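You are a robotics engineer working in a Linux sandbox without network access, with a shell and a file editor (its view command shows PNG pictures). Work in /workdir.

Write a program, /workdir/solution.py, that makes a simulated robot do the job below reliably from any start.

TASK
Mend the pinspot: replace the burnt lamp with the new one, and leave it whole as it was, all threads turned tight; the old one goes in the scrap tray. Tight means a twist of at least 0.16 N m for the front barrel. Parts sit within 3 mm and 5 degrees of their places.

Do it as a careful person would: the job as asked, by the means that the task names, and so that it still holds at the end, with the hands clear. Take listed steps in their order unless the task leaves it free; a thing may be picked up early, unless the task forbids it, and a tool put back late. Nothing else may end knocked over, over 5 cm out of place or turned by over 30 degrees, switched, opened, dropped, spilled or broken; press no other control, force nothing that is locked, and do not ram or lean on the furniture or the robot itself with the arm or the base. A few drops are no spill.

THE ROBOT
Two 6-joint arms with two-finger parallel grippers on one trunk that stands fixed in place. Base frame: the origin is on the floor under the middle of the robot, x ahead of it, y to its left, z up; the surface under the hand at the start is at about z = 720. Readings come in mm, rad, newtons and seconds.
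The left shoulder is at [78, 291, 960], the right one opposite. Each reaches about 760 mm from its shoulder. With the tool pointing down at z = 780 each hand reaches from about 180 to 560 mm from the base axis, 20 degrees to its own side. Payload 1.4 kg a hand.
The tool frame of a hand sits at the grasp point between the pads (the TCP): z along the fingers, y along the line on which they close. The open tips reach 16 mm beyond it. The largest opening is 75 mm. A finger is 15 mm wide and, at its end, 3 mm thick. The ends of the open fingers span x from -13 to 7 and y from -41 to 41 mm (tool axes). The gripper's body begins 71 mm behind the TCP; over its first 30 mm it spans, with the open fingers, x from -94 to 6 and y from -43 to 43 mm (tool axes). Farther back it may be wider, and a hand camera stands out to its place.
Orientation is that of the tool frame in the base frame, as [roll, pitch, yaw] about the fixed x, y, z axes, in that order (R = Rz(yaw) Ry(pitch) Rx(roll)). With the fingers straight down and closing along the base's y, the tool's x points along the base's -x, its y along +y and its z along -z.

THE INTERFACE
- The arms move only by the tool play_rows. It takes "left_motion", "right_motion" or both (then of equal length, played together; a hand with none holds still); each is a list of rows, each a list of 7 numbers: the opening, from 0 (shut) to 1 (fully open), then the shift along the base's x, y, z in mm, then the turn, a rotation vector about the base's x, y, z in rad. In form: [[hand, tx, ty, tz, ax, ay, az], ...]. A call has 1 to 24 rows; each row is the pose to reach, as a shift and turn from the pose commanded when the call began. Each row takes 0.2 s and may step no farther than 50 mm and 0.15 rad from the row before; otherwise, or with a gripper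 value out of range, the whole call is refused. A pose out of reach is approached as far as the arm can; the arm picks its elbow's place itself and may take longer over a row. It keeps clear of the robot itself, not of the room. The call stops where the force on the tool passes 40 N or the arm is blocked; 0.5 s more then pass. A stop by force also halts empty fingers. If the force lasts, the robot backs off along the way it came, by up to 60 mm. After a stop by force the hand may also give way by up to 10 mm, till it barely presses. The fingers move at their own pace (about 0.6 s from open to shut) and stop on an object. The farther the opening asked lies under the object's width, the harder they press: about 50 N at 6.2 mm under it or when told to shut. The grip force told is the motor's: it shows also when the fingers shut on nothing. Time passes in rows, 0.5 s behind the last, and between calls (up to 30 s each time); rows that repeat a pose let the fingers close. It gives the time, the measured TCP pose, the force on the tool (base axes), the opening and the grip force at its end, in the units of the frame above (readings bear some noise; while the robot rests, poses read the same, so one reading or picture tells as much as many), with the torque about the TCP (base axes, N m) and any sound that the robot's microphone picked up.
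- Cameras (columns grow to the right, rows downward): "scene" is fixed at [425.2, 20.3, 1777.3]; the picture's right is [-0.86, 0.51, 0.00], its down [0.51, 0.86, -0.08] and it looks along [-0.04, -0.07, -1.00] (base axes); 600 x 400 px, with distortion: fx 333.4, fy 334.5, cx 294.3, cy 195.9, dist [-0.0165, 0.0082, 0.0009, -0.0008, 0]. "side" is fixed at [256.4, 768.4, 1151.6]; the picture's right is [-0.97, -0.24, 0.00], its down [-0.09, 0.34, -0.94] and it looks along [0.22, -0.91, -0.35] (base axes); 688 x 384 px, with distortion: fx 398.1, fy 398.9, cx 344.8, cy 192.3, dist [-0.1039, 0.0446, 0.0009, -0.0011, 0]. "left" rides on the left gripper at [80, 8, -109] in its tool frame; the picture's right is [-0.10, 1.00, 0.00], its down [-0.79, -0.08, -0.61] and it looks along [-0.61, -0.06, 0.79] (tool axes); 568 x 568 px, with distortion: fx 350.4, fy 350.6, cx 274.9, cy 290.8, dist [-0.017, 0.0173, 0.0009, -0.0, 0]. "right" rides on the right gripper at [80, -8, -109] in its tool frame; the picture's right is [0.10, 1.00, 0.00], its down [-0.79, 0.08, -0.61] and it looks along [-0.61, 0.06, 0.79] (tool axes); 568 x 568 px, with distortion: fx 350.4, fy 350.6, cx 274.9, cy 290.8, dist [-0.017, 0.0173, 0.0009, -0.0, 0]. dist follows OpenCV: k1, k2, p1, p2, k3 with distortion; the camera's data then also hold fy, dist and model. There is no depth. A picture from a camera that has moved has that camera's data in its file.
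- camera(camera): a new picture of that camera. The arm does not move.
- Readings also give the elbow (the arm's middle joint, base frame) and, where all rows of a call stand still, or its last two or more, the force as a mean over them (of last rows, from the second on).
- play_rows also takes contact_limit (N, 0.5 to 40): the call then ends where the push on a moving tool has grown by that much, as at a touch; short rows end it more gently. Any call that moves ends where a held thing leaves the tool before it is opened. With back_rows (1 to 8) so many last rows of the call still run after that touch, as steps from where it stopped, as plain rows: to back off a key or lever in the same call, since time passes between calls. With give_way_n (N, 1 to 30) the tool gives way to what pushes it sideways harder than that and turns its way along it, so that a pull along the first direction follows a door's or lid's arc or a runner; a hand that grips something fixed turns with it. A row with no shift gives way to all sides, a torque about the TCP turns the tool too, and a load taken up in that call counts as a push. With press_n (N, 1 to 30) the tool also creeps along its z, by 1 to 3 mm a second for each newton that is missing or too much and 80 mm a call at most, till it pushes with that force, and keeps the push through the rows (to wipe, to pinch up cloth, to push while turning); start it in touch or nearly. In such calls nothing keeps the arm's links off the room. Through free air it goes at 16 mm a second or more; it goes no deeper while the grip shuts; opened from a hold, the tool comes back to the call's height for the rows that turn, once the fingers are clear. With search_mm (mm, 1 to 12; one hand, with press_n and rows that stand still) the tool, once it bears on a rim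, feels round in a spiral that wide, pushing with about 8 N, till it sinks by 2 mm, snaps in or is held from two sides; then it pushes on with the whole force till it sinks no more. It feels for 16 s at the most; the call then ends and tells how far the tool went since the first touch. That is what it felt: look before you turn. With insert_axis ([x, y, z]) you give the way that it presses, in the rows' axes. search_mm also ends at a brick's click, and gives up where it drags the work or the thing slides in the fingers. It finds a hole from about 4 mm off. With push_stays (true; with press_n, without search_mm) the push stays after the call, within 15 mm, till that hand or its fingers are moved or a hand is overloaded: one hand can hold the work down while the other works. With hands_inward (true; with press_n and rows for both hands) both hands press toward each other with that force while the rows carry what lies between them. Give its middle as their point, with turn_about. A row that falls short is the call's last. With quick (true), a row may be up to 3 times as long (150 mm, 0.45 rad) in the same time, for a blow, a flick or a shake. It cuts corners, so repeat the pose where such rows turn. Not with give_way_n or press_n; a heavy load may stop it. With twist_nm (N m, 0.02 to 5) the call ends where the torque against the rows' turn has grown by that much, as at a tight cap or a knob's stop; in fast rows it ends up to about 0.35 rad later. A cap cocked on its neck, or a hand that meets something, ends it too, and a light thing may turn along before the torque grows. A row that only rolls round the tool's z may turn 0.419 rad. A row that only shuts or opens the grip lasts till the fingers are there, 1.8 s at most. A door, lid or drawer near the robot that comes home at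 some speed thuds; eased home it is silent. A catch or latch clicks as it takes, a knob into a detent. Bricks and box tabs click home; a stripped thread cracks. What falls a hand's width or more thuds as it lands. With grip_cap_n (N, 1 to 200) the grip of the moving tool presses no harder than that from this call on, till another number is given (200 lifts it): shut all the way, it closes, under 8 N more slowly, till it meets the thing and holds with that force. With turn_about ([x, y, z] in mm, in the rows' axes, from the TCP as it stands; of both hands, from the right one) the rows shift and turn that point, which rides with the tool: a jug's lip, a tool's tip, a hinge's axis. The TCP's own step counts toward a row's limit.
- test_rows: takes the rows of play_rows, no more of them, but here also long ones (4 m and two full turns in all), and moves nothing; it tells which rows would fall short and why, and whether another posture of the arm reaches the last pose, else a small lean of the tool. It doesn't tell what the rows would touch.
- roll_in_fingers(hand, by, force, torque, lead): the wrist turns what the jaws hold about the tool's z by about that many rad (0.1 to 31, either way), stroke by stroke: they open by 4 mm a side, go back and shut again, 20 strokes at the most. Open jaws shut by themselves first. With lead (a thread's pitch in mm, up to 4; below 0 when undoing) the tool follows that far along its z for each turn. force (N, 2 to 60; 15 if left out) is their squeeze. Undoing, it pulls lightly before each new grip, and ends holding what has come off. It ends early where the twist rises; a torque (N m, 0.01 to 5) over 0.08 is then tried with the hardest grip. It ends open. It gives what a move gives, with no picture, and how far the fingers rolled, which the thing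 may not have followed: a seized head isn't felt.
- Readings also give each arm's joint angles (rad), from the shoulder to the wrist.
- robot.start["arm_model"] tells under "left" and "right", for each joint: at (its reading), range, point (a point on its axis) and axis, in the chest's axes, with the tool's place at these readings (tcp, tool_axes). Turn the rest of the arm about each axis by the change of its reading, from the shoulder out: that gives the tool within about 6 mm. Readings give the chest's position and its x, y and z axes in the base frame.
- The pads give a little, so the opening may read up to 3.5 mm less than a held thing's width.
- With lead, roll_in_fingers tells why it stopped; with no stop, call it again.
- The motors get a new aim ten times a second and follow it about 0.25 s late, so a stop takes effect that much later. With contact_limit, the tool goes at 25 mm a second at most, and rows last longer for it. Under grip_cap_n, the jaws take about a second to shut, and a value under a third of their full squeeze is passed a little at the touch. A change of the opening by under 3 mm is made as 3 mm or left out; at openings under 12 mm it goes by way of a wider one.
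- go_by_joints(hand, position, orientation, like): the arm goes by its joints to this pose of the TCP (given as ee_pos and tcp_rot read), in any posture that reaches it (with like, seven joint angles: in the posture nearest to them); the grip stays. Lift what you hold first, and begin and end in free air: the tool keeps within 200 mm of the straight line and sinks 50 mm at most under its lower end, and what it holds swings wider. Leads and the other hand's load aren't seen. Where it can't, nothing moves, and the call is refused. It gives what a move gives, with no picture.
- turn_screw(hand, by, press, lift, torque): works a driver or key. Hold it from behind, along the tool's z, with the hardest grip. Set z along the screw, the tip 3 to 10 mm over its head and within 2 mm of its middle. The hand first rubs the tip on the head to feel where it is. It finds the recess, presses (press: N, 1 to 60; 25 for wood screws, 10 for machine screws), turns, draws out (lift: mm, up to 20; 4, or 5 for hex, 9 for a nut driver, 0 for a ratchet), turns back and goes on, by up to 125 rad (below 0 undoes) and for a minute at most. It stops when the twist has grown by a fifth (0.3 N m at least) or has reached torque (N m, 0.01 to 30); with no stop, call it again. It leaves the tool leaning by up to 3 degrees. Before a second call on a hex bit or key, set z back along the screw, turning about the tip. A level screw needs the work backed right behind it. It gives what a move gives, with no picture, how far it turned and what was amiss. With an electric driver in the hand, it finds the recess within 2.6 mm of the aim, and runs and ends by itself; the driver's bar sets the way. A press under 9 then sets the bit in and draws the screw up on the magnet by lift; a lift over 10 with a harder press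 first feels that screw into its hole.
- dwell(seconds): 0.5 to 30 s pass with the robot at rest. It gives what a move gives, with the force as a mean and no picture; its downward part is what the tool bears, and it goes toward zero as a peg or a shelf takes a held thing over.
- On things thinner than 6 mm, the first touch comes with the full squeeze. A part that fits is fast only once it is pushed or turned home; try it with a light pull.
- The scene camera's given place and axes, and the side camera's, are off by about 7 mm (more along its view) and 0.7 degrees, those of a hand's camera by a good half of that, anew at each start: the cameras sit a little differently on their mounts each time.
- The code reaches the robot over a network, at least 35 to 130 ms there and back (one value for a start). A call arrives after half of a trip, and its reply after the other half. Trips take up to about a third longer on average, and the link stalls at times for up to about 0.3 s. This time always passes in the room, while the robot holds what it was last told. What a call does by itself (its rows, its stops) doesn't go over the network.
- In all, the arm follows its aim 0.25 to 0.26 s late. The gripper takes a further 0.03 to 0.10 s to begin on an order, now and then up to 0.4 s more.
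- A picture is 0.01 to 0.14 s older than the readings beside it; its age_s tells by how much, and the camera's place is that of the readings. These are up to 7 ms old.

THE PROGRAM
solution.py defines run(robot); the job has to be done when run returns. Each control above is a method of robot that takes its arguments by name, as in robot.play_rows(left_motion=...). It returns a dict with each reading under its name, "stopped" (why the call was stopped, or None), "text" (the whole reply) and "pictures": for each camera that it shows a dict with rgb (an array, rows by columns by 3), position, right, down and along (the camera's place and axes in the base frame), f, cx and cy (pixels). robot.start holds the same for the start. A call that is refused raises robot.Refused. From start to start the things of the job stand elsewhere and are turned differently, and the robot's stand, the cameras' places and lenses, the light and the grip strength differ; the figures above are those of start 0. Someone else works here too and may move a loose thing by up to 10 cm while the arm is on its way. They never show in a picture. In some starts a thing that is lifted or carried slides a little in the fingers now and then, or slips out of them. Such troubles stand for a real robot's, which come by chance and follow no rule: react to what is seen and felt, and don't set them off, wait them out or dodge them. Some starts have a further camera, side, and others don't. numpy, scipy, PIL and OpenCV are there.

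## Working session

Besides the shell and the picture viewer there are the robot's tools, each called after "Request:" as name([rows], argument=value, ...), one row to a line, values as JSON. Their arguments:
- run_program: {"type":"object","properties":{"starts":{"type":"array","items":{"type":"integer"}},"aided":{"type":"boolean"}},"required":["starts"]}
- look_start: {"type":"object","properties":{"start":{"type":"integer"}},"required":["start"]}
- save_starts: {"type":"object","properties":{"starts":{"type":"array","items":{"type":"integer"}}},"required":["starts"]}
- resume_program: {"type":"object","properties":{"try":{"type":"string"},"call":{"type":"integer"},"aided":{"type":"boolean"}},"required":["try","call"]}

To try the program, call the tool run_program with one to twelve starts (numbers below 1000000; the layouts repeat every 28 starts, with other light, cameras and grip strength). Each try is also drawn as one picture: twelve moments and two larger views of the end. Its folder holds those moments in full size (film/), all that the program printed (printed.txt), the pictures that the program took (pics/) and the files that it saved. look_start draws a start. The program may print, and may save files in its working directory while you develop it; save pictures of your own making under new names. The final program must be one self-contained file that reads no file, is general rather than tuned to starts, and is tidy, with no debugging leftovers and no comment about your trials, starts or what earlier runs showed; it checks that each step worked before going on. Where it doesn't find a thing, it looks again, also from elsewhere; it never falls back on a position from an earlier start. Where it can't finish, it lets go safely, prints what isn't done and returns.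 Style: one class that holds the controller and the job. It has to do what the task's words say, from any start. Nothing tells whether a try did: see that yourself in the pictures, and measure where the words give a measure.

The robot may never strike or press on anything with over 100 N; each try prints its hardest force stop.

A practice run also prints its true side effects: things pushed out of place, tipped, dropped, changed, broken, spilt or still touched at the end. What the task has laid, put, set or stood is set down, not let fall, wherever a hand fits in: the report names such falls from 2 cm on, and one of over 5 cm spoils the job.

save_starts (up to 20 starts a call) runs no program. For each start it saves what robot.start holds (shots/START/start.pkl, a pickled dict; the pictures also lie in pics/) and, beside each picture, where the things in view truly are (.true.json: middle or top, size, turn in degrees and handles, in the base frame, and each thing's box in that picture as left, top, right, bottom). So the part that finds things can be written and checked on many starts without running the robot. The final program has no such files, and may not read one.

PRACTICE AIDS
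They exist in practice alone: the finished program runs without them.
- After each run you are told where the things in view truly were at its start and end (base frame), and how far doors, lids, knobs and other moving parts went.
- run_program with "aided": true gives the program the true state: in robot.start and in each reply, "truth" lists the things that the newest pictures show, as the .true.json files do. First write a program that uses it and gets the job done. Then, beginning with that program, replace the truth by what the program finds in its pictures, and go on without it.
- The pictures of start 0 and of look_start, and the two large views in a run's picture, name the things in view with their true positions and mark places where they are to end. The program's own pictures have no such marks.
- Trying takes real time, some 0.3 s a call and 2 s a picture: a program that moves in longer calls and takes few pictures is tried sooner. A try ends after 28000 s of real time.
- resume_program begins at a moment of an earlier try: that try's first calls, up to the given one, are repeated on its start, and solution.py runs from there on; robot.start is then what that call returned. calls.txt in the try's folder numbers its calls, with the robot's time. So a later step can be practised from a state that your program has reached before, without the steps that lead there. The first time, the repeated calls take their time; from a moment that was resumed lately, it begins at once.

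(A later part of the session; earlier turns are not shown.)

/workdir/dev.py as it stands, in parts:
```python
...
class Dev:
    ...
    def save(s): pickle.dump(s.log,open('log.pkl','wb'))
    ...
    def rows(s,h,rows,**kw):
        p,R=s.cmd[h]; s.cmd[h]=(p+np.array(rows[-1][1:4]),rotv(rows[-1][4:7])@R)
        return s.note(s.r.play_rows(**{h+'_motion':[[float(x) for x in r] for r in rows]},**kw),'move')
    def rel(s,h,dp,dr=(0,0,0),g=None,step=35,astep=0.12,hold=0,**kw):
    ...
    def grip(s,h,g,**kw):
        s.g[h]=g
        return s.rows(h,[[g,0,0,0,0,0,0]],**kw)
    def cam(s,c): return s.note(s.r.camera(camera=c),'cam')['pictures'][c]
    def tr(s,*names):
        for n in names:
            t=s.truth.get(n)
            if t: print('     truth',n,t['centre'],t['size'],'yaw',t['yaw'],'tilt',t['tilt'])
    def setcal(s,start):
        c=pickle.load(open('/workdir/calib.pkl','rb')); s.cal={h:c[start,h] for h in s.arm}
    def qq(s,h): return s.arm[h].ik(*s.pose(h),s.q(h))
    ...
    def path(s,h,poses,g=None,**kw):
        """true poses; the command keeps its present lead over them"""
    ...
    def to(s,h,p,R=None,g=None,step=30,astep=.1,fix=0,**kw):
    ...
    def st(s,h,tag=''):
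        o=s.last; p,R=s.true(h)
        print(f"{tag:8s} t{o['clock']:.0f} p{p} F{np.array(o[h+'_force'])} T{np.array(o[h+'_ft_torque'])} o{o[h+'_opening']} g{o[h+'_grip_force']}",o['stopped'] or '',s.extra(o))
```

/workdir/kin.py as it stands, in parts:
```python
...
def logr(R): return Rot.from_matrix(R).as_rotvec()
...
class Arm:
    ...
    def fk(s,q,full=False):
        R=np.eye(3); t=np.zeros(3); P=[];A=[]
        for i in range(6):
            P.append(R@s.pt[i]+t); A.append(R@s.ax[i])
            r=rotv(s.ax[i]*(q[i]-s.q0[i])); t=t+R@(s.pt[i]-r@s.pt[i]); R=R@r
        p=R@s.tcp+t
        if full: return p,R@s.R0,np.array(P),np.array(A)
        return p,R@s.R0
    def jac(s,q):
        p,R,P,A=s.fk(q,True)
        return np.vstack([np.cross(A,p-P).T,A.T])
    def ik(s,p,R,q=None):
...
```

Request:
resume_program(try="runs/009_start0", call=108, aided=true)

```text
start 0: the program ran to its end; ended at 195 s after 28 calls; force stops 0; side effects: ps burnt is still touched; picture: runs/010_start0/film.png
truly, at the start (base frame, mm): amber filter lens middle [405.0, 30.0, 848.0], turned -90.0 degrees; new lamp middle [422.0, 278.0, 734.0], turned -62.0 degrees; front barrel middle [405.0, 30.0, 826.0], turned -90.0 degrees; scrap tray top [408.0, -300.0, 724.0], turned -52.0 degrees; pinspot body middle [405.0, 30.0, 758.0], turned -90.0 degrees; lamp block middle [326.0, 314.0, 729.0], turned -77.0 degrees; scrap tray middle [408.0, -300.0, 736.0], turned -52.0 degrees
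truly, at the end (base frame, mm): lens tube middle [368.0, 150.0, 747.0], turned -90.0 degrees; amber filter lens middle [368.0, 150.0, 778.0], turned -92.0 degrees; new lamp middle [422.0, 278.0, 734.0], turned -62.0 degrees; front barrel middle [446.0, 172.0, 766.0], turned -84.0 degrees; burnt lamp middle [404.0, 30.0, 818.0], turned -43.0 degrees; scrap tray top [408.0, -300.0, 724.0], turned -52.0 degrees; pinspot body middle [405.0, 30.0, 758.0], turned -90.0 degrees; scrap tray middle [408.0, -300.0, 736.0], turned -52.0 degrees; lamp block middle [326.0, 314.0, 729.0], turned -77.0 degrees; pinspot leaflet middle [725.0, 77.0, 853.0], turned -102.0 degrees
lamp     t172 p[404.55  30.18 817.62] F[ 0.6 -1.3  0.5] T[0.04 0.02 0.04] o33.2 g18.9  
     truth burnt lamp [405.0, 30.0, 804.0] [34.0, 34.0, 47.0] yaw -90.0 tilt 0
up       t173 p[404.25  29.97 817.62] F[ 0.5 -0.5 -1.6] T[0.02 0.   0.07] o33.2 g19.0  
up       t175 p[404.56  30.18 817.72] F[-0.4 -0.6 -1.7] T[0.01 0.01 0.01] o33.2 g19.4  
up       t176 p[404.66  30.39 817.72] F[ 0.3 -0.9 -2.1] T[0.05 0.   0.06] o33.2 g19.1  
     truth burnt lamp [405.0, 30.0, 804.0] [34.0, 34.0, 47.0] yaw -90.0 tilt 0
     truth pinspot body [405.0, 30.0, 758.0] [150.0, 120.0, 76.0] yaw -90.0 tilt 0
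turn     t179 p[403.8   30.13 817.43] F[ 0.7 -1.7  0.1] T[ 0.21 -0.1  -0.14] o33.2 g18.5  
     truth burnt lamp [405.0, 30.0, 804.0] [34.0, 34.0, 47.0] yaw -79.0 tilt 0
     truth pinspot body [405.0, 30.0, 758.0] [150.0, 120.0, 76.0] yaw -90.0 tilt 0
turn     t181 p[406.61  29.41 817.74] F[-0.3 -0.2  0.2] T[ 0.1  -0.21 -0.13] o32.8 g17.7  
     truth burnt lamp [405.0, 30.0, 804.0] [34.0, 34.0, 47.0] yaw -67.0 tilt 0
     truth pinspot body [405.0, 30.0, 758.0] [150.0, 120.0, 76.0] yaw -90.0 tilt 0
turn     t183 p[407.93  29.22 817.93] F[0.2 0.1 0.4] T[ 0.22 -0.1  -0.14] o33.0 g17.5  
     truth burnt lamp [405.0, 30.0, 804.0] [34.0, 34.0, 47.0] yaw -56.0 tilt 0
     truth pinspot body [405.0, 30.0, 758.0] [150.0, 120.0, 76.0] yaw -90.0 tilt 0
turn     t185 p[405.55  30.21 817.8 ] F[-0.6  0.5  0.9] T[ 0.35  0.12 -0.14] o33.4 g19.8  
     truth burnt lamp [405.0, 30.0, 804.0] [34.0, 34.0, 47.0] yaw -45.0 tilt 0
     truth pinspot body [405.0, 30.0, 758.0] [150.0, 120.0, 76.0] yaw -90.0 tilt 0
up       t187 p[405.33  30.   817.91] F[ 0.4  0.5 -1.9] T[ 0.28  0.14 -0.14] o33.4 g19.6  
up       t188 p[405.12  29.79 818.01] F[ 0.7 -0.5 -2.6] T[ 0.25  0.11 -0.12] o33.4 g19.2  
up       t190 p[405.01  29.88 818.09] F[ 0.9 -0.3 -4.7] T[ 0.31  0.15 -0.1 ] o33.4 g19.4  
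up       t191 p[405.33  30.08 818.02] F[ 0.8  0.2 -5.5] T[-0.02 -0.1  -0.1 ] o33.4 g19.1  
up       t192 p[405.02  30.17 818.11] F[-0.1  1.1 -5.4] T[ 0.02 -0.11 -0.13] o33.4 g19.6  
up       t194 p[404.49  30.21 830.78] F[ 0.1  1.2 -1.4] T[-0.02 -0.11 -0.02] o33.4 g19.2  heard: pop
up       t195 p[404.4   29.98 832.9 ] F[ 0.3 -0.6 -0.9] T[-0.05 -0.1   0.01] o33.4 g19.2  
     truth burnt lamp [404.0, 30.0, 818.0] [34.0, 34.0, 47.0] yaw -43.0 tilt 0
     truth pinspot body [405.0, 30.0, 758.0] [150.0, 120.0, 76.0] yaw -90.0 tilt 0
```

```bash
cd /workdir; tail -2 runs/010_start0/calls.txt; cat >> dev.py <<'E'
    def jrep(s,h):
        A=s.arm[h]; q=s.qq(h); qc=A.ik(*s.cmd[h],q); J=A.jac(q); J[:3]/=1000
        tau=J.T@np.r_[s.last[h+'_force'],s.last[h+'_ft_torque']]
        print('       dq',np.round((qc-q)*1000).astype(int),'tau',-tau)
    def push(s,h,F,K=(80,80,80,10,10,10),hold=3,n=2,**kw):
        """shift the command so that the tool's push changes by F"""
        A=s.arm[h]; q=s.qq(h); J=A.jac(q); J[:3]/=1000
        qc=A.ik(*s.cmd[h],q)+J.T@np.r_[F,0,0,0]/K; p,R=A.fk(qc)
        dp=p-s.cmd[h][0]; dr=logr(R@s.cmd[h][1].T)
        return s.rows(h,[[s.g[h],*(dp*min(1,(i+1)/n)),*(dr*min(1,(i+1)/n))] for i in range(n+hold)],**kw)
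E
cat > solution.py <<'E'
import sys,time; sys.path.insert(0,'/workdir')
from dev import *
r=np.radians
def run(robot):
    D=Dev(robot); D.setcal(0); h='left'; D.g[h]=0
    D.to(h,[405,30,850]); D.cam(h); D.to(h,[405,30,880]); D.cam(h)
    D.to(h,[405,30,838],fix=3); D.st(h,'above'); D.cam(h); D.tr('burnt lamp')
    D.rel(h,[0,0,-16],step=2,hold=3); D.st(h,'in'); D.tr('burnt lamp'); D.jrep(h)
    D.grip(h,0,grip_cap_n=35)
    for i in range(9):
        D.push(h,[0,0,-2.5]); D.st(h,'push'); D.jrep(h)
    D.cam(h); D.tr('burnt lamp','pinspot body')
    D.save()
E
```

```text
135 194.9 s play_rows
136 195.0 s camera
```

Request:
resume_program(try="runs/010_start0", call=135, aided=true)

```text
start 0: the program ran to its end; ended at 218 s after 21 calls; force stops 0; side effects: ps burnt is still touched; picture: runs/011_start0/film.png
truly, at the start (base frame, mm): amber filter lens middle [405.0, 30.0, 848.0], turned -90.0 degrees; new lamp middle [422.0, 278.0, 734.0], turned -62.0 degrees; front barrel middle [405.0, 30.0, 826.0], turned -90.0 degrees; scrap tray top [408.0, -300.0, 724.0], turned -52.0 degrees; pinspot body middle [405.0, 30.0, 758.0], turned -90.0 degrees; lamp block middle [326.0, 314.0, 729.0], turned -77.0 degrees; scrap tray middle [408.0, -300.0, 736.0], turned -52.0 degrees
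truly, at the end (base frame, mm): lens tube middle [368.0, 150.0, 747.0], turned -90.0 degrees; amber filter lens middle [368.0, 150.0, 778.0], turned -92.0 degrees; new lamp middle [422.0, 278.0, 734.0], turned -62.0 degrees; front barrel middle [446.0, 172.0, 766.0], turned -84.0 degrees; burnt lamp middle [405.0, 30.0, 804.0], turned -42.0 degrees; scrap tray top [408.0, -300.0, 724.0], turned -52.0 degrees; pinspot body middle [405.0, 30.0, 758.0], turned -90.0 degrees; scrap tray middle [408.0, -300.0, 736.0], turned -52.0 degrees; lamp block middle [326.0, 314.0, 729.0], turned -77.0 degrees; pinspot leaflet middle [725.0, 77.0, 853.0], turned -102.0 degrees
above    t200 p[404.83  30.68 836.53] F[-7.4  5.   0.5] T[-0.05 -0.06  0.03] o33.4 g19.0  
     truth burnt lamp [404.0, 30.0, 823.0] [34.0, 34.0, 47.0] yaw -42.0 tilt 1
in       t203 p[405.43  29.53 822.22] F[ 0.  -0.8  0.1] T[0.03 0.06 0.03] o33.4 g20.0  
     truth burnt lamp [405.0, 30.0, 808.0] [34.0, 34.0, 47.0] yaw -42.0 tilt 1
       dq [  4  21  -8 -13   9   2] tau [-0.25  0.05  0.13  0.06  0.12 -0.04]
push     t205 p[405.42  29.94 819.06] F[-1.1  1.   2. ] T[-0.02 -0.04 -0.01] o33.4 g29.8  
       dq [ 4 27 -1 -4  4  1] tau [ 0.05  0.67  0.03 -0.28 -0.05  0.06]
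push     t207 p[404.9   29.52 818.72] F[-0.3  0.1  4.6] T[-0.04  0.01  0.02] o33.4 g29.4  
       dq [ 2 38  9 -2  0 -1] tau [-0.02  1.9   1.06  0.03 -0.   -0.02]
push     t208 p[405.22  30.04 818.5 ] F[-0.5  1.   6.9] T[ 0.   -0.07 -0.02] o33.2 g30.1  
       dq [ 4 50 18  1 -1  0] tau [ 0.2   2.79  1.42 -0.07 -0.21  0.05]
push     t210 p[404.49  29.92 817.32] F[ 0.2 -0.1  8.7] T[-0.22 -0.26  0.02] o33.2 g30.3  heard: snap
       dq [ 2 64 18 13 -6 -1] tau [ 0.04  4.01  2.58  0.55 -0.11 -0.14]
push     t212 p[404.19  30.12 817.12] F[-0.8  0.1 11.8] T[-0.12 -0.15  0.02] o33.2 g29.9  
       dq [ 3 78 25 18 -7 -1] tau [-0.15  5.02  2.88  0.23 -0.07 -0.07]
push     t213 p[403.68  30.2  816.87] F[-0.6  1.  13.5] T[-0.2  -0.26  0.  ] o33.2 g28.5  
       dq [  2  90  33  20 -12  -1] tau [ 0.19  5.8   3.29  0.29 -0.24 -0.06]
push     t215 p[403.18  30.39 816.59] F[-2.3  2.4 17.3] T[-0.22 -0.22  0.06] o33.2 g29.0  
       dq [  2 101  44  19 -14   1] tau [ 0.3   7.03  3.43 -0.22 -0.27 -0.02]
push     t216 p[403.3   31.01 816.39] F[-0.2 -0.2 19.3] T[-0.09 -0.09  0.05] o33.2 g29.2  
       dq [  4 114  51  23 -15   0] tau [-0.07  8.15  4.86  0.43 -0.17 -0.1 ]
push     t218 p[401.65  29.94 816.25] F[-2.5  3.4 20.8] T[-0.18 -0.16 -0.03] o33.2 g29.5  
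       dq [ -1 127  58  25 -19  -2] tau [ 0.5   8.28  3.93 -0.44 -0.4   0.13]
     truth burnt lamp [405.0, 30.0, 804.0] [34.0, 34.0, 47.0] yaw -42.0 tilt 0
     truth pinspot body [405.0, 30.0, 758.0] [150.0, 120.0, 76.0] yaw -90.0 tilt 0
```

```bash
cd /workdir && ls -la && cat kin.py vis.py fit.py dev.py
```

```text
total 925884
drwxr-xr-x  8 agent agent      4096 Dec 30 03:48 .
drwxr-xr-x 22 root  root       4096 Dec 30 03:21 ..
drwxr-xr-x  2 agent agent      4096 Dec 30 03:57 __pycache__
-rw-r--r--  1 agent agent     45958 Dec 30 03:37 cal0.pkl
-rw-r--r--  1 agent agent 427443563 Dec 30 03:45 cal1.pkl
-rw-r--r--  1 agent agent 427391382 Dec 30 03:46 cal2.pkl
-rw-r--r--  1 agent agent    128078 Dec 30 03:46 cal3.pkl
-rw-r--r--  1 agent agent      3791 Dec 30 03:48 calib.pkl
-rw-r--r--  1 agent agent      5177 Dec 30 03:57 dev.py
-rw-r--r--  1 agent agent  92939295 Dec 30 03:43 fing.pkl
-rw-r--r--  1 agent agent      5855 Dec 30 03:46 fit.py
-rw-r--r--  1 agent agent      2063 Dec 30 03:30 kin.py
-rw-r--r--  1 agent agent       957 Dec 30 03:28 mont.py
-rw-r--r--  1 agent agent     10058 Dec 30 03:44 mount.pkl
drwxr-xr-x  2 agent agent      4096 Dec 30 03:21 pics
drwxr-xr-x 16 agent agent      4096 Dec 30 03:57 runs
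-rw-r--r--  1 agent agent       853 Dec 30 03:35 sfm.py
drwxr-xr-x 30 agent agent      4096 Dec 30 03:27 shots
-rw-r--r--  1 agent agent       541 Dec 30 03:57 solution.py
drwxr-xr-x  3 agent agent      4096 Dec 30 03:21 start0
-rw-r--r--  1 agent agent       583 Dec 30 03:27 summ.py
-rw-r--r--  1 agent agent       699 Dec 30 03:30 t1.py
-rw-r--r--  1 agent agent      2436 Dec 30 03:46 t10.py
-rw-r--r--  1 agent agent       570 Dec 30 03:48 t11.py
-rw-r--r--  1 agent agent      1976 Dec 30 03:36 t2.py
-rw-r--r--  1 agent agent      1794 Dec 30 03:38 t3.py
-rw-r--r--  1 agent agent      1038 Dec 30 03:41 t4.py
-rw-r--r--  1 agent agent       539 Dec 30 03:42 t5.py
-rw-r--r--  1 agent agent      1063 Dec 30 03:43 t6.py
-rw-r--r--  1 agent agent      3046 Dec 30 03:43 t7.py
-rw-r--r--  1 agent agent      1018 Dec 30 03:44 t8.py
-rw-r--r--  1 agent agent      1959 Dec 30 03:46 t9.py
drwxr-xr-x  2 agent agent      4096 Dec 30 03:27 v
-rw-r--r--  1 agent agent      1815 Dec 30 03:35 vis.py
import numpy as np
from scipy.spatial.transform import Rotation as Rot
def rotv(v):
    v=np.asarray(v,float); a=np.linalg.norm(v)
    if a<1e-12: return np.eye(3)
    k=v/a; K=np.array([[0,-k[2],k[1]],[k[2],0,-k[0]],[-k[1],k[0],0]])
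    return np.eye(3)+np.sin(a)*K+(1-np.cos(a))*K@K
def logr(R): return Rot.from_matrix(R).as_rotvec()
def mat(r): return Rot.from_euler('xyz', r).as_matrix()
def Rz(a): return rotv([0,0,a])
def Ry(a): return rotv([0,a,0])
DOWN=np.diag([-1.,1,-1])
IDX=[0,1,3,4,5,6]
class Arm:
    def __init__(s,start,name):
        m=start['arm_model'][name]; c=np.array([0,0,960.])
        s.q0=np.array(m['at'])[IDX]; s.lim=np.array(m['range'])[IDX]
        s.pt=np.array(m['point'])[IDX]+c; s.ax=np.array(m['axis'])[IDX]; s.ax/=np.linalg.norm(s.ax,axis=1)[:,None]
        s.tcp=np.array(m['tcp'])+c; s.R0=Rot.from_matrix(np.array(m['tool_axes']).T).as_matrix()
    def fk(s,q,full=False):
        R=np.eye(3); t=np.zeros(3); P=[];A=[]
        for i in range(6):
            P.append(R@s.pt[i]+t); A.append(R@s.ax[i])
            r=rotv(s.ax[i]*(q[i]-s.q0[i])); t=t+R@(s.pt[i]-r@s.pt[i]); R=R@r
        p=R@s.tcp+t
        if full: return p,R@s.R0,np.array(P),np.array(A)
        return p,R@s.R0
    def jac(s,q):
        p,R,P,A=s.fk(q,True)
        return np.vstack([np.cross(A,p-P).T,A.T])
    def ik(s,p,R,q=None):
        q=s.q0.copy() if q is None else np.array(q,float)
        for it in range(60):
            pp,RR,P,A=s.fk(q,True)
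            e=np.r_[(p-pp)/200,logr(R@RR.T)]
            if np.linalg.norm(e)<1e-5: return q
            J=np.vstack([np.cross(A,pp-P).T/200,A.T])
            d=np.linalg.solve(J.T@J+1e-4*np.eye(6),J.T@e)
            q=q+d*min(1,0.4/np.abs(d).max())
            q[2]=max(q[2],0.02)
        return None
    def margin(s,q):
        if q is None: return -9
        return np.minimum(q-s.lim[:,0],s.lim[:,1]-q).min()
def grip_R(az,pitch,flip=False):
    """tool leaning by pitch towards azimuth az; camera on the near side unless flip"""
    R=Rz(az)@Ry(-pitch)@DOWN
    return R@Rz(np.pi) if flip else R
import numpy as np, cv2, json
from PIL import Image
from scipy.ndimage import map_coordinates
from kin import *
class View:
    def __init__(s,pic):
        s.rgb=np.asarray(pic['rgb']); s.C=np.array(pic['position'],float)
        s.R=Rot.from_matrix(np.array([pic['right'],pic['down'],pic['along']],float).T).as_matrix()
        s.K=np.array([pic['f'],pic.get('fy',pic['f']),pic['cx'],pic['cy']]); s.d=np.array(pic.get('dist',[0]*5),float)
        s.C0,s.R0=s.C.copy(),s.R.copy()
        s.g=cv2.GaussianBlur(s.rgb.astype(np.float32).mean(2),(0,0),0.6)
        s.mask=np.zeros(s.g.shape,bool)
    def proj(s,P,C=None,R=None):
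        C=s.C if C is None else C; R=s.R if R is None else R
        X=(np.asarray(P,float)-C)@R; z=np.maximum(X[...,2],1e-3); x=X[...,0]/z; y=X[...,1]/z
        r2=np.minimum(x*x+y*y,2.5); k1,k2,p1,p2,k3=s.d; g=1+r2*(k1+r2*(k2+r2*k3))
        return np.stack([s.K[0]*(x*g+2*p1*x*y+p2*(r2+2*x*x))+s.K[2], s.K[1]*(y*g+p1*(r2+2*y*y)+2*p2*x*y)+s.K[3]],-1)
    def ray(s,uv):
        uv=np.asarray(uv,float); K=np.array([[s.K[0],0,s.K[2]],[0,s.K[1],s.K[3]],[0,0,1]])
        x=cv2.undistortPoints(uv.reshape(-1,1,2),K,s.d).reshape(uv.shape)
        d=np.concatenate([x,np.ones(x.shape[:-1]+(1,))],-1)@s.R.T
        return d/np.linalg.norm(d,axis=-1,keepdims=True)
    def onz(s,uv,z):
        d=s.ray(uv); return s.C+d*((z-s.C[2])/d[...,2:3])
def load(f):
    j=json.load(open(f.replace('.png','.json'))); j['rgb']=np.array(Image.open(f).convert('RGB')); return View(j)
def draw(v,uvs,col=(0,255,0),s=2,img=None,gamma=0.7):
    if img is None: img=cv2.resize(((v.rgb/255.)**gamma*255).astype(np.uint8),None,fx=s,fy=s,interpolation=cv2.INTER_CUBIC)
    for u in uvs:
        if abs(u).max()<5000: cv2.circle(img,(int(round((u[0]+.5)*s-.5)),int(round((u[1]+.5)*s-.5))),1,col,-1)
    return img
from vis import *
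Z=np.array([0,0,1.])
def unit(v): return v/np.linalg.norm(v,axis=-1,keepdims=True)
def seg(a,b,out,pol,n):
    """samples on a line: point, tangent, a direction to the outside, polarity (+1: brighter outside)"""
    a,b=np.array(a,float),np.array(b,float); t=(np.arange(n)+.5)/n
    return np.c_[a+t[:,None]*(b-a),np.tile(unit(b-a),(n,1)),np.tile(out,(n,1)),np.full(n,pol)]
def ring(r,z,pol,n,a0=0,a1=2*np.pi):
    a=a0+(np.arange(n)+.5)/n*(a1-a0); c,s=np.cos(a),np.sin(a)
    return np.c_[r*c,r*s,np.full(n,z),-s,c,0*a,c,s,0*a,np.full(n,pol)]
def limb(C,r0,z0,r1,z1,pol,n):
    """the two silhouette lines of a cone about z as seen from C"""
    d=np.hypot(C[0],C[1]); k=(r1-r0)/(z1-z0); rc=r0+k*(C[2]-z0)
    if abs(rc)>=d: return np.zeros((0,10))
    o=[]
    for sg in(-1,1):
        a=np.arctan2(C[1],C[0])+sg*np.arccos(rc/d); e=np.array([np.cos(a),np.sin(a),0])
        o.append(seg(e*r0+Z*z0,e*r1+Z*z1,e,pol,n))
    return np.vstack(o)
def rim(C,r,z,rr,a0,a1,pol,n,up=1):
    E=ring(r-rr,z-up*rr,pol,n,a0,a1)
    m=unit(np.cross(E[:,3:6],C-E[:,:3])); m*=np.sign((m*(E[:,6:9]+up*Z)).sum(1))[:,None]
    E[:,:3]+=rr*m; E[:,6:9]=m
    return E
def hidden(C,P,r,z0,z1):
    """is the line of sight from C to P cut by the upright cylinder?"""
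    d=P-C; a=(d[:,:2]**2).sum(1); b=d[:,:2]@C[:2]; disc=b*b-a*(C[:2]@C[:2]-r*r)
    w=np.sqrt(np.maximum(disc,0)); t0=(-b-w)/a; t1=np.minimum((-b+w)/a,1)
    za,zb=C[2]+t0*d[:,2],C[2]+t1*d[:,2]
    return (disc>0)&(t0<t1)&(np.maximum(za,zb)>z0)&(np.minimum(za,zb)<z1)
PAR=dict(th=8,rb=2,lx0=-55,lx1=-40,ly=35,lz=8.2,r=27.6,top=152,bx=60,by=75)
def body_edges(C,p=PAR,barrel=True):
    E=[]; rb=p['rb']
    for e,h,l in(((1,0,0),p['bx'],p['by']),((-1,0,0),p['bx'],p['by']),((0,1,0),p['by'],p['bx']),((0,-1,0),p['by'],p['bx'])):
        e=np.array(e,float); t=np.cross(Z,e)
        z=rb if C@e>h else p['th']-rb
        c=e*(h-rb)+Z*z; w=C-c; w=unit(w-t*(w@t)); n=np.cross(t,w); n*=np.sign(n@e)
        c=c+n*rb
        E.append(seg(c-t*(l-4),c+t*(l-4),n,1,24))
    a,b,y,z=p['lx0'],p['lx1'],p['ly'],p['lz']
    E+=[seg((a,-y+2,z),(a,y-2,z),(-1,0,0),-1,14),seg((b,-y+2,z),(b,y-2,z),(1,0,0),-1,14),seg((a+2,y,z),(b-2,y,z),(0,1,0),-1,6),seg((a+2,-y,z),(b-2,-y,z),(0,-1,0),-1,6)]
    E=np.vstack(E); P=E[:,:3]
    ok=~hidden(C,P,31,0,154)&~hidden(C,P,47,0,50)|(np.abs(P[:,0])<50)&(np.abs(P[:,1])<40)&~hidden(C,P,31,0,154)
    if not barrel: return E,ok
    B=[limb(C,p['r'],88,p['r'],112,1,10),limb(C,p['rt'],136,p['rt'],149,1,8)]
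    a=np.arctan2(C[1],C[0]); w=np.arccos(p['r']/np.hypot(*C[:2]))
    B.append(rim(C,p['rt'],p['top'],p['rr'],a+w+.15,a+2*np.pi-w-.15,1,24))
    B=np.vstack(B)
    return np.vstack([E,B]),np.r_[ok,np.ones(len(B)-24,bool),np.full(24,C[2]>160)]
def image_edges(v,E,C,R):
    u=v.proj(E[:,:3],C,R); t=v.proj(E[:,:3]+.5*E[:,3:6],C,R)-u; o=v.proj(E[:,:3]+.5*E[:,6:9],C,R)-u
    n=unit(np.c_[t[:,1],-t[:,0]]+1e-12); n*=np.where((n*o).sum(1)<0,-1,1)[:,None]
    return u,n
def inside(v,u,m=3):
    h,w=v.g.shape; ok=(u[:,0]>m)&(u[:,0]<w-1-m)&(u[:,1]>m)&(u[:,1]<h-1-m)
    i=np.clip(u,0,[w-1,h-1]).astype(int)
    return ok&~v.mask[i[:,1],i[:,0]]
def search(v,u,n,pol,L,minstep=6):
    s=np.arange(-L-1,L+1.01,.5); q=u[:,None]+s[None,:,None]*n[:,None]
    t=np.c_[-n[:,1],n[:,0]][:,None]
    pr=sum(map_coordinates(v.g,[(q+k*t)[...,1],(q+k*t)[...,0]],order=1,mode='nearest') for k in(-1,0,1))/3
    g=pr[:,2:]-pr[:,:-2]; g=np.where(pol[:,None]==0,np.abs(g),g*pol[:,None]); s=s[1:-1]
    k=np.argmax((g*np.exp(-.5*(s/(1.2*L))**2))[:,1:-1],1)+1; i=np.arange(len(u))
    a,b,c=g[i,k-1],g[i,k],g[i,k+1]
    ok=(b>=a)&(b>=c)&(b>minstep)
    return s[k]+.25*(a-c)/np.minimum(a-2*b+c,-1e-6),ok,b
def coarse(v,E,C,R,span=60):
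    g=cv2.GaussianBlur(np.log(v.g+15),(0,0),2); gx=cv2.Sobel(g,cv2.CV_32F,1,0)/8; gy=cv2.Sobel(g,cv2.CV_32F,0,1)/8
    gx[v.mask]=0; gy[v.mask]=0; h,w=g.shape
    sh=np.mgrid[-span:span+1:3,-span:span+1:3].reshape(2,-1).T
    best=(-1,)
    for roll in np.radians([-6,-4,-2,0,2,4,6]):
      for sc in(.95,1,1.05):
        c=E[:,:3].mean(0); C1=c+(C-c)*sc; R1=rotv(unit(c-C)*roll)@R
        u,n=image_edges(v,E,C1,R1); q=np.round(u[None]+sh[:,None]).astype(int)
        ok=(q[...,0]>=0)&(q[...,0]<w)&(q[...,1]>=0)&(q[...,1]<h); x=np.clip(q[...,0],0,w-1); y=np.clip(q[...,1],0,h-1)
        d=(gx[y,x]*n[:,0]+gy[y,x]*n[:,1]); d=np.where(E[:,9]==0,abs(d),d*E[:,9])
        S=(np.clip(d,-.02,.1)*ok).sum(1); k=S.argmax()
        if S[k]>best[0]: best=(S[k],C1,R1,sh[k],u.mean(0))
    S,C1,R1,s,um=best
    v.C,v.R=C1,R1; a,b=v.ray(um),v.ray(um+s)
    return C1,rotv(np.cross(b,a))@R1,S/len(E)
def refine(v,model,C,R,Ls=(10,7,5,3,2,2),prior=(30,.2)):
    C0,R0=C.copy(),R.copy()
    for L in Ls:
        E,ok=model(C); u,n=image_edges(v,E,C,R); ok=ok&inside(v,u); tot=ok.sum()
        d,f,_=search(v,u,n,E[:,9],L); ok&=f
        E,n,q=E[ok],n[ok],(u+d[:,None]*n)[ok]
        for it in range(4):
            res=lambda x:((v.proj(E[:,:3],C+x[:3],rotv(x[3:])@R)-q)*n).sum(1)
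            r=res(np.zeros(6)); J=np.stack([(res(np.eye(6)[i]*h)-r)/h for i,h in enumerate([.01]*3+[1e-4]*3)],1)
            w=1/(1+(r/max(.4,L/4))**2)**2
            Pm=np.diag([prior[0]**-2]*3+[prior[1]**-2]*3)
            x=-np.linalg.solve(J.T@(J*w[:,None])+Pm,J.T@(w*r)+Pm@np.r_[C-C0,logr(R@R0.T)])
            C=C+x[:3]; R=rotv(x[3:])@R
    return C,R,dict(ok=ok,q=q,n=n,r=r,good=(abs(r)<1).sum(),tot=tot,H=J.T@(J*w[:,None]))
FING=np.array([[5.4,0,15.9],[-8,0,15.1],[-38.6,.5,-28],[8,1.6,13.2],[8.2,6.3,-14.3],[8.5,18.8,-44.6],[8.5,22,-64],[-64,0,-64],[-64,22,-64]])
def gmask(v,C,R,w):
    M=np.zeros(v.g.shape,np.uint8)
    for P in [FING*[1,sg,1]+[0,sg*w/2,0] for sg in(-1,1)]+[np.array([[9,y,z] for y in(-48,0,48) for z in(-58,-110)])]:
        cv2.fillConvexPoly(M,cv2.convexHull(np.round(v.proj(P,C,R)).astype(np.int32)),1)
    return cv2.dilate(M,np.ones((11,11),np.uint8))>0
import numpy as np, pickle, os, sys
from kin import *
np.set_printoptions(precision=2,suppress=True,linewidth=170)
class Dev:
    def __init__(s,robot):
        s.r=robot; s.last=robot.start; s.log=[]; s.n=0
        st=robot.start
        if 'arm_model' not in st: st=pickle.load(open('/workdir/shots/0/start.pkl','rb'))
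        s.arm={h:Arm(st,h) for h in ('left','right')}
        s.g={h:1.0 if s.last[h+'_opening']>74 else 0.0 for h in s.arm}
        s.truth={}
        s.cmd={h:s.pose(h) for h in s.arm}
        s.note(robot.start,'start')
    def note(s,o,tag):
        if 'left_ee_pos' in o: s.last=o
        for t in o.get('truth',[]) or []:
            if 'centre' in t: s.truth[t['name']]=t
        s.log.append((tag,{k:v for k,v in s.last.items() if k not in('pictures','text')},o.get('pictures'),o.get('truth'),dict(s.cmd)))
        return o
    def save(s): pickle.dump(s.log,open('log.pkl','wb'))
    def pose(s,h): return np.array(s.last[h+'_ee_pos'],float),mat(s.last[h+'_tcp_rot'])
    def q(s,h): return np.array(s.last[h+'_joint angles'])[IDX]
    def show(s,h,tag=''):
        o=s.last
        print(f"{tag:10s} t{o['clock']:.1f} p{np.array(o[h+'_ee_pos'])} r{np.degrees(logr(s.pose(h)[1]@DOWN.T))} F{np.array(o[h+'_force'])} T{np.array(o[h+'_ft_torque'])} o{o[h+'_opening']} g{o[h+'_grip_force']}",o['stopped'] or '',s.extra(o))
    def extra(s,o):
        return ' | '.join(l for l in o['text'].split('\n') if not any(l.startswith(k) for k in('clock','left_','right_','chest','left joints allow','right joints allow')))
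    def rows(s,h,rows,**kw):
        p,R=s.cmd[h]; s.cmd[h]=(p+np.array(rows[-1][1:4]),rotv(rows[-1][4:7])@R)
        return s.note(s.r.play_rows(**{h+'_motion':[[float(x) for x in r] for r in rows]},**kw),'move')
    def rel(s,h,dp,dr=(0,0,0),g=None,step=35,astep=0.12,hold=0,**kw):
        if g is not None: s.g[h]=g
        dp=np.array(dp,float); dr=np.array(dr,float)
        n=int(max(1,np.ceil(np.linalg.norm(dp)/step),np.ceil(np.linalg.norm(dr)/astep)))
        m=int(np.ceil(n/(24-hold))); n=int(np.ceil(n/m))
        for k in range(m):
            o=s.rows(h,[[s.g[h],*(dp/m*min(i+1,n)/n),*(dr/m*min(i+1,n)/n)] for i in range(n+hold)],**kw)
            if o['stopped']: break
        return o
    def go(s,h,p,R,g=None,fix=0,**kw):
        for i in range(fix+1):
            p0,R0=s.pose(h)
            o=s.rel(h,np.array(p)-p0,logr(R@R0.T),g,**kw)
        return o
    def goc(s,h,p,R,g=None,**kw):
        p0,R0=s.cmd[h]
        return s.rel(h,np.array(p)-p0,logr(R@R0.T),g,**kw)
    def grip(s,h,g,**kw):
        s.g[h]=g
        return s.rows(h,[[g,0,0,0,0,0,0]],**kw)
    def cam(s,c): return s.note(s.r.camera(camera=c),'cam')['pictures'][c]
    def tr(s,*names):
        for n in names:
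            t=s.truth.get(n)
            if t: print('     truth',n,t['centre'],t['size'],'yaw',t['yaw'],'tilt',t['tilt'])
    def setcal(s,start):
        c=pickle.load(open('/workdir/calib.pkl','rb')); s.cal={h:c[start,h] for h in s.arm}
    def qq(s,h): return s.arm[h].ik(*s.pose(h),s.q(h))
    def true(s,h):
        p,R=s.arm[h].fk(s.qq(h)+s.cal[h][0]); return p+s.cal[h][1],R
    def toread(s,h,p,R,q):
        A=s.arm[h]; q=A.ik(np.array(p)-s.cal[h][1],R,q); assert q is not None and A.margin(q-s.cal[h][0])>0,('reach',p,q)
        return A.fk(q-s.cal[h][0]),q
    def path(s,h,poses,g=None,**kw):
        """true poses; the command keeps its present lead over them"""
        if g is not None: s.g[h]=g
        q=s.q(h); R_=[]
        for p,R in poses:
            pr,q=s.toread(h,p,R,q); R_.append(pr)
        for i in range(0,len(R_),24):
            p0,R0=s.cmd[h]
            o=s.rows(h,[[s.g[h],*(p-p0),*logr(R@R0.T)] for p,R in R_[i:i+24]],**kw)
            if o['stopped'] or 'reach' in o['text']: s.cmd[h]=s.pose(h); s.show(h,'STOP'); break
        return o
    def to(s,h,p,R=None,g=None,step=30,astep=.1,fix=0,**kw):
        p0,R0=s.true(h); p=np.array(p,float); R=R0 if R is None else R; dr=logr(R@R0.T)
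        n=int(max(1,np.ceil(np.linalg.norm(p-p0)/step),np.ceil(np.linalg.norm(dr)/astep)))
        o=s.path(h,[(p0+(p-p0)*t,rotv(dr*t)@R0) for t in np.arange(1,n+1)/n],g,**kw)
        for i in range(fix):
            p1,R1=s.true(h)
            if np.linalg.norm(p-p1)<.5: break
            o=s.rel(h,p-p1,logr(R@R1.T))
        return o
    def st(s,h,tag=''):
        o=s.last; p,R=s.true(h)
        print(f"{tag:8s} t{o['clock']:.0f} p{p} F{np.array(o[h+'_force'])} T{np.array(o[h+'_ft_torque'])} o{o[h+'_opening']} g{o[h+'_grip_force']}",o['stopped'] or '',s.extra(o))
    def jrep(s,h):
        A=s.arm[h]; q=s.qq(h); qc=A.ik(*s.cmd[h],q); J=A.jac(q); J[:3]/=1000
        tau=J.T@np.r_[s.last[h+'_force'],s.last[h+'_ft_torque']]
        print('       dq',np.round((qc-q)*1000).astype(int),'tau',-tau)
    def push(s,h,F,K=(80,80,80,10,10,10),hold=3,n=2,**kw):
        """shift the command so that the tool's push changes by F"""
        A=s.arm[h]; q=s.qq(h); J=A.jac(q); J[:3]/=1000
        qc=A.ik(*s.cmd[h],q)+J.T@np.r_[F,0,0,0]/K; p,R=A.fk(qc)
        dp=p-s.cmd[h][0]; dr=logr(R@s.cmd[h][1].T)
        return s.rows(h,[[s.g[h],*(dp*min(1,(i+1)/n)),*(dr*min(1,(i+1)/n))] for i in range(n+hold)],**kw)
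```

```bash
cd /workdir && cat solution.py; cat t7.py; cat t11.py; cat mont.py; cat summ.py; nproc; free -g
```

```text
import sys,time; sys.path.insert(0,'/workdir')
from dev import *
r=np.radians
def run(robot):
    D=Dev(robot); D.setcal(0); h='left'; D.g[h]=0
    D.to(h,[405,30,850]); D.cam(h); D.to(h,[405,30,880]); D.cam(h)
    D.to(h,[405,30,838],fix=3); D.st(h,'above'); D.cam(h); D.tr('burnt lamp')
    D.rel(h,[0,0,-16],step=2,hold=3); D.st(h,'in'); D.tr('burnt lamp'); D.jrep(h)
    D.grip(h,0,grip_cap_n=35)
    for i in range(9):
        D.push(h,[0,0,-2.5]); D.st(h,'push'); D.jrep(h)
    D.cam(h); D.tr('burnt lamp','pinspot body')
    D.save()
import pickle
from fit import *
from scipy.optimize import least_squares
np.set_printoptions(precision=2,suppress=True,linewidth=170)
S=pickle.load(open('fing.pkl','rb'))
def toolview(d,h):
    v=View(d['pictures'][h]); Rt=mat(d[h+'_tcp_rot']); v.C=Rt.T@(v.C-d[h+'_ee_pos']); v.R=Rt.T@v.R; v.w=d[h+'_opening']; return v
V0=np.array([[7,0,16],[-4,0,16],[-36,0,-30],[6.5,3,16.5],[6.5,8.2,-10],[6.5,22.7,-43]],float)
def fing(V,w):
    E=[]
    for sg in(-1,1):
        A,B,G,D,K,F=V*[1,sg,1]+[0,sg*w/2,0]
        E+=[seg(D,K,(0,sg,0),1,12),seg(K,F,(0,sg,0),1,12),seg(A*.7+D*.3,A*.3+D*.7,(0,0,1),1,3)]
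        if w>50: E+=[seg(A,B,(0,-sg,0),1,6),seg(B,G,(0,-sg,0),1,16)]
    return np.vstack(E)
NOM={}
for h in('left','right'):
    vs=[toolview(pickle.load(open(f'shots/{s}/start.pkl','rb')),h) for s in range(28)]
    NOM[h]=(np.mean([v.C for v in vs],0),Rot.from_matrix([v.R for v in vs]).mean().as_matrix()); print(h,NOM[h][0],np.std([v.C for v in vs],0),NOM[h][1].T.round(4).tolist())
    S+=[(s,h,[v]) for s,v in enumerate(vs) if s not in(0,1,2,3,5,6)]
def shift0(v,C,R):
    g=cv2.GaussianBlur(np.log(v.g+15),(0,0),2); gx=cv2.Sobel(g,cv2.CV_32F,1,0)/8; gy=cv2.Sobel(g,cv2.CV_32F,0,1)/8
    E=fing(V0,v.w); u,n=image_edges(v,E,C,R)
    G=np.mgrid[-9:9.1:1.,-9:9.1:1.,-9:9.1:2.].reshape(3,-1).T@R.T
    q=np.clip(np.round(v.proj(E[None,:,:3]-G[:,None],C,R)).astype(int),0,567)
    d=gx[q[...,1],q[...,0]]*n[:,0]+gy[q[...,1],q[...,0]]*n[:,1]
    return C+G[np.clip(d,-.02,.12).sum(1).argmax()]
P=[[shift0(vs[0],*NOM[h]),NOM[h][1]] for s,h,vs in S]
V=V0.copy()
for L in(6,4,3,2,2):
    obs=[]
    for (s,h,vs),(C,R) in zip(S,P):
        o=[]
        for v in vs:
            E=fing(V,v.w); u,n=image_edges(v,E,C,R); d,ok,_=search(v,u,n,E[:,9],L,10); o.append((ok,n[ok],(u+d[:,None]*n)[ok]))
        obs.append(o)
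    def rc(i,V,x):
        s,h,vs=S[i]; C=NOM[h][0]+x[:3]; R=rotv(x[3:]/57.3)@NOM[h][1]
        return np.concatenate([((v.proj(fing(V,v.w)[ok,:3],C,R)-q)*n).sum(1)/.3 for v,(ok,n,q) in zip(vs,obs[i])])
    X=np.array([np.r_[C-NOM[h][0],logr(R@NOM[h][1].T)*57.3] for (s,h,vs),(C,R) in zip(S,P)])
    for it in range(3):
        N=18+6*len(S); H=np.zeros((N,N)); b=np.zeros(N); med=[]
        for i in range(len(S)):
            r=rc(i,V,X[i]); med.append(np.median(abs(r))*.3)
            J=np.stack([(rc(i,V+.01*np.eye(18)[k].reshape(6,3),X[i])-r)/.01 for k in range(18)]+[(rc(i,V,X[i]+.01*np.eye(6)[k])-r)/.01 for k in range(6)],1)
            w=1/(1+(r/L)**2)**2*.3; ix=np.r_[0:18,18+6*i:24+6*i]; H[np.ix_(ix,ix)]+=J.T@(J*w[:,None]); b[ix]+=J.T@(w*r)
        sd=np.r_[np.full(18,3.),np.tile([2.5]*3+[.3]*3,len(S))]; sd[[1,4,7]]=.01 ; sd[7]=1
        x=-np.linalg.solve(H+np.diag(sd**-2),b+np.r_[(V-V0).ravel(),X.ravel()]/sd**2)
        V=V+x[:18].reshape(6,3); X=X+x[18:].reshape(-1,6)
    P=[[NOM[h][0]+x[:3],rotv(x[3:]/57.3)@NOM[h][1]] for (s,h,vs),x in zip(S,X)]
print(V,np.median(med),np.max(med)); print(X[:12],X.mean(0),X.std(0),abs(X).max(0))
pickle.dump((V,NOM,{(s,h):p for (s,h,vs),p in zip(S,P)}),open('mount.pkl','wb'))
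import pickle,sys
from fit import *
from scipy.optimize import least_squares
V,NOM,MT=pickle.load(open('mount.pkl','rb')); DD=pickle.load(open('cal3.pkl','rb'))
out={}
sd=np.r_[[.5]*3,[2.5]*3,[30]*3]
for k,(A,O,L) in DD.items():
    def res(y):
        x=y*sd; o=[]
        for l in L:
            p,Rt=A.fk(l[0]+x[:6]/57.3); o.append(l[5]@np.r_[p+x[6:]+Rt@MT[k][0]-l[3],logr(Rt@MT[k][1]@l[4].T)])
        return np.r_[np.concatenate(o),y]
    x=least_squares(res,np.zeros(9),loss='soft_l1').x*sd; out[k]=(x[:6]/57.3,x[6:],MT[k])
pickle.dump(out,open('calib.pkl','wb'))
import sys
from PIL import Image
def mont(files,out,cols=3,rot=False,scale=1.0,crop=None):
    ims=[Image.open(f).convert('RGB') for f in files]
    if crop: ims=[m.crop(crop) for m in ims]
    if rot: ims=[m.rotate(180) for m in ims]
    if scale!=1: ims=[m.resize((int(m.width*scale),int(m.height*scale)),Image.LANCZOS) for m in ims]
    W=max(m.width for m in ims);H=max(m.height for m in ims)
    cols=min(cols,len(ims)); rows=(len(ims)+cols-1)//cols
    o=Image.new('RGB',(W*cols,H*rows))
    for i,m in enumerate(ims): o.paste(m,((i%cols)*W,(i//cols)*H))
    o.save(out)
if __name__=='__main__':
    import argparse
    a=argparse.ArgumentParser(); a.add_argument('files',nargs='+'); a.add_argument('-o',default='v/a.png'); a.add_argument('-c',type=int,default=3); a.add_argument('-r',action='store_true'); a.add_argument('-s',type=float,default=1); a.add_argument('--crop',type=int,nargs=4)
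    a=a.parse_args(); mont(a.files,a.o,a.c,a.r,a.s,a.crop)
import json,glob,pickle
for s in range(28):
    T={}
    for f in glob.glob(f'shots/{s}/pics/*.true.json'):
        for t in json.load(open(f))['things']:
            if 'centre' in t: T[t['name']]=t
    d=pickle.load(open(f'shots/{s}/start.pkl','rb'))
    print('---',s,list(d['pictures']), d['left_ee_pos'], d['right_ee_pos'], d['chest position'], d['pictures']['scene']['position'], d['pictures']['scene']['rgb'].shape, d['pictures']['left']['rgb'].shape, d['pictures']['left']['f'])
    for n in sorted(T):
        t=T[n]; print('   ',n,t['centre'],t['size'],t['yaw'],t['tilt'])
2
               total        used        free      shared  buff/cache   available
Mem:               3           0           3           0           0           3
Swap:              0           0           0
```

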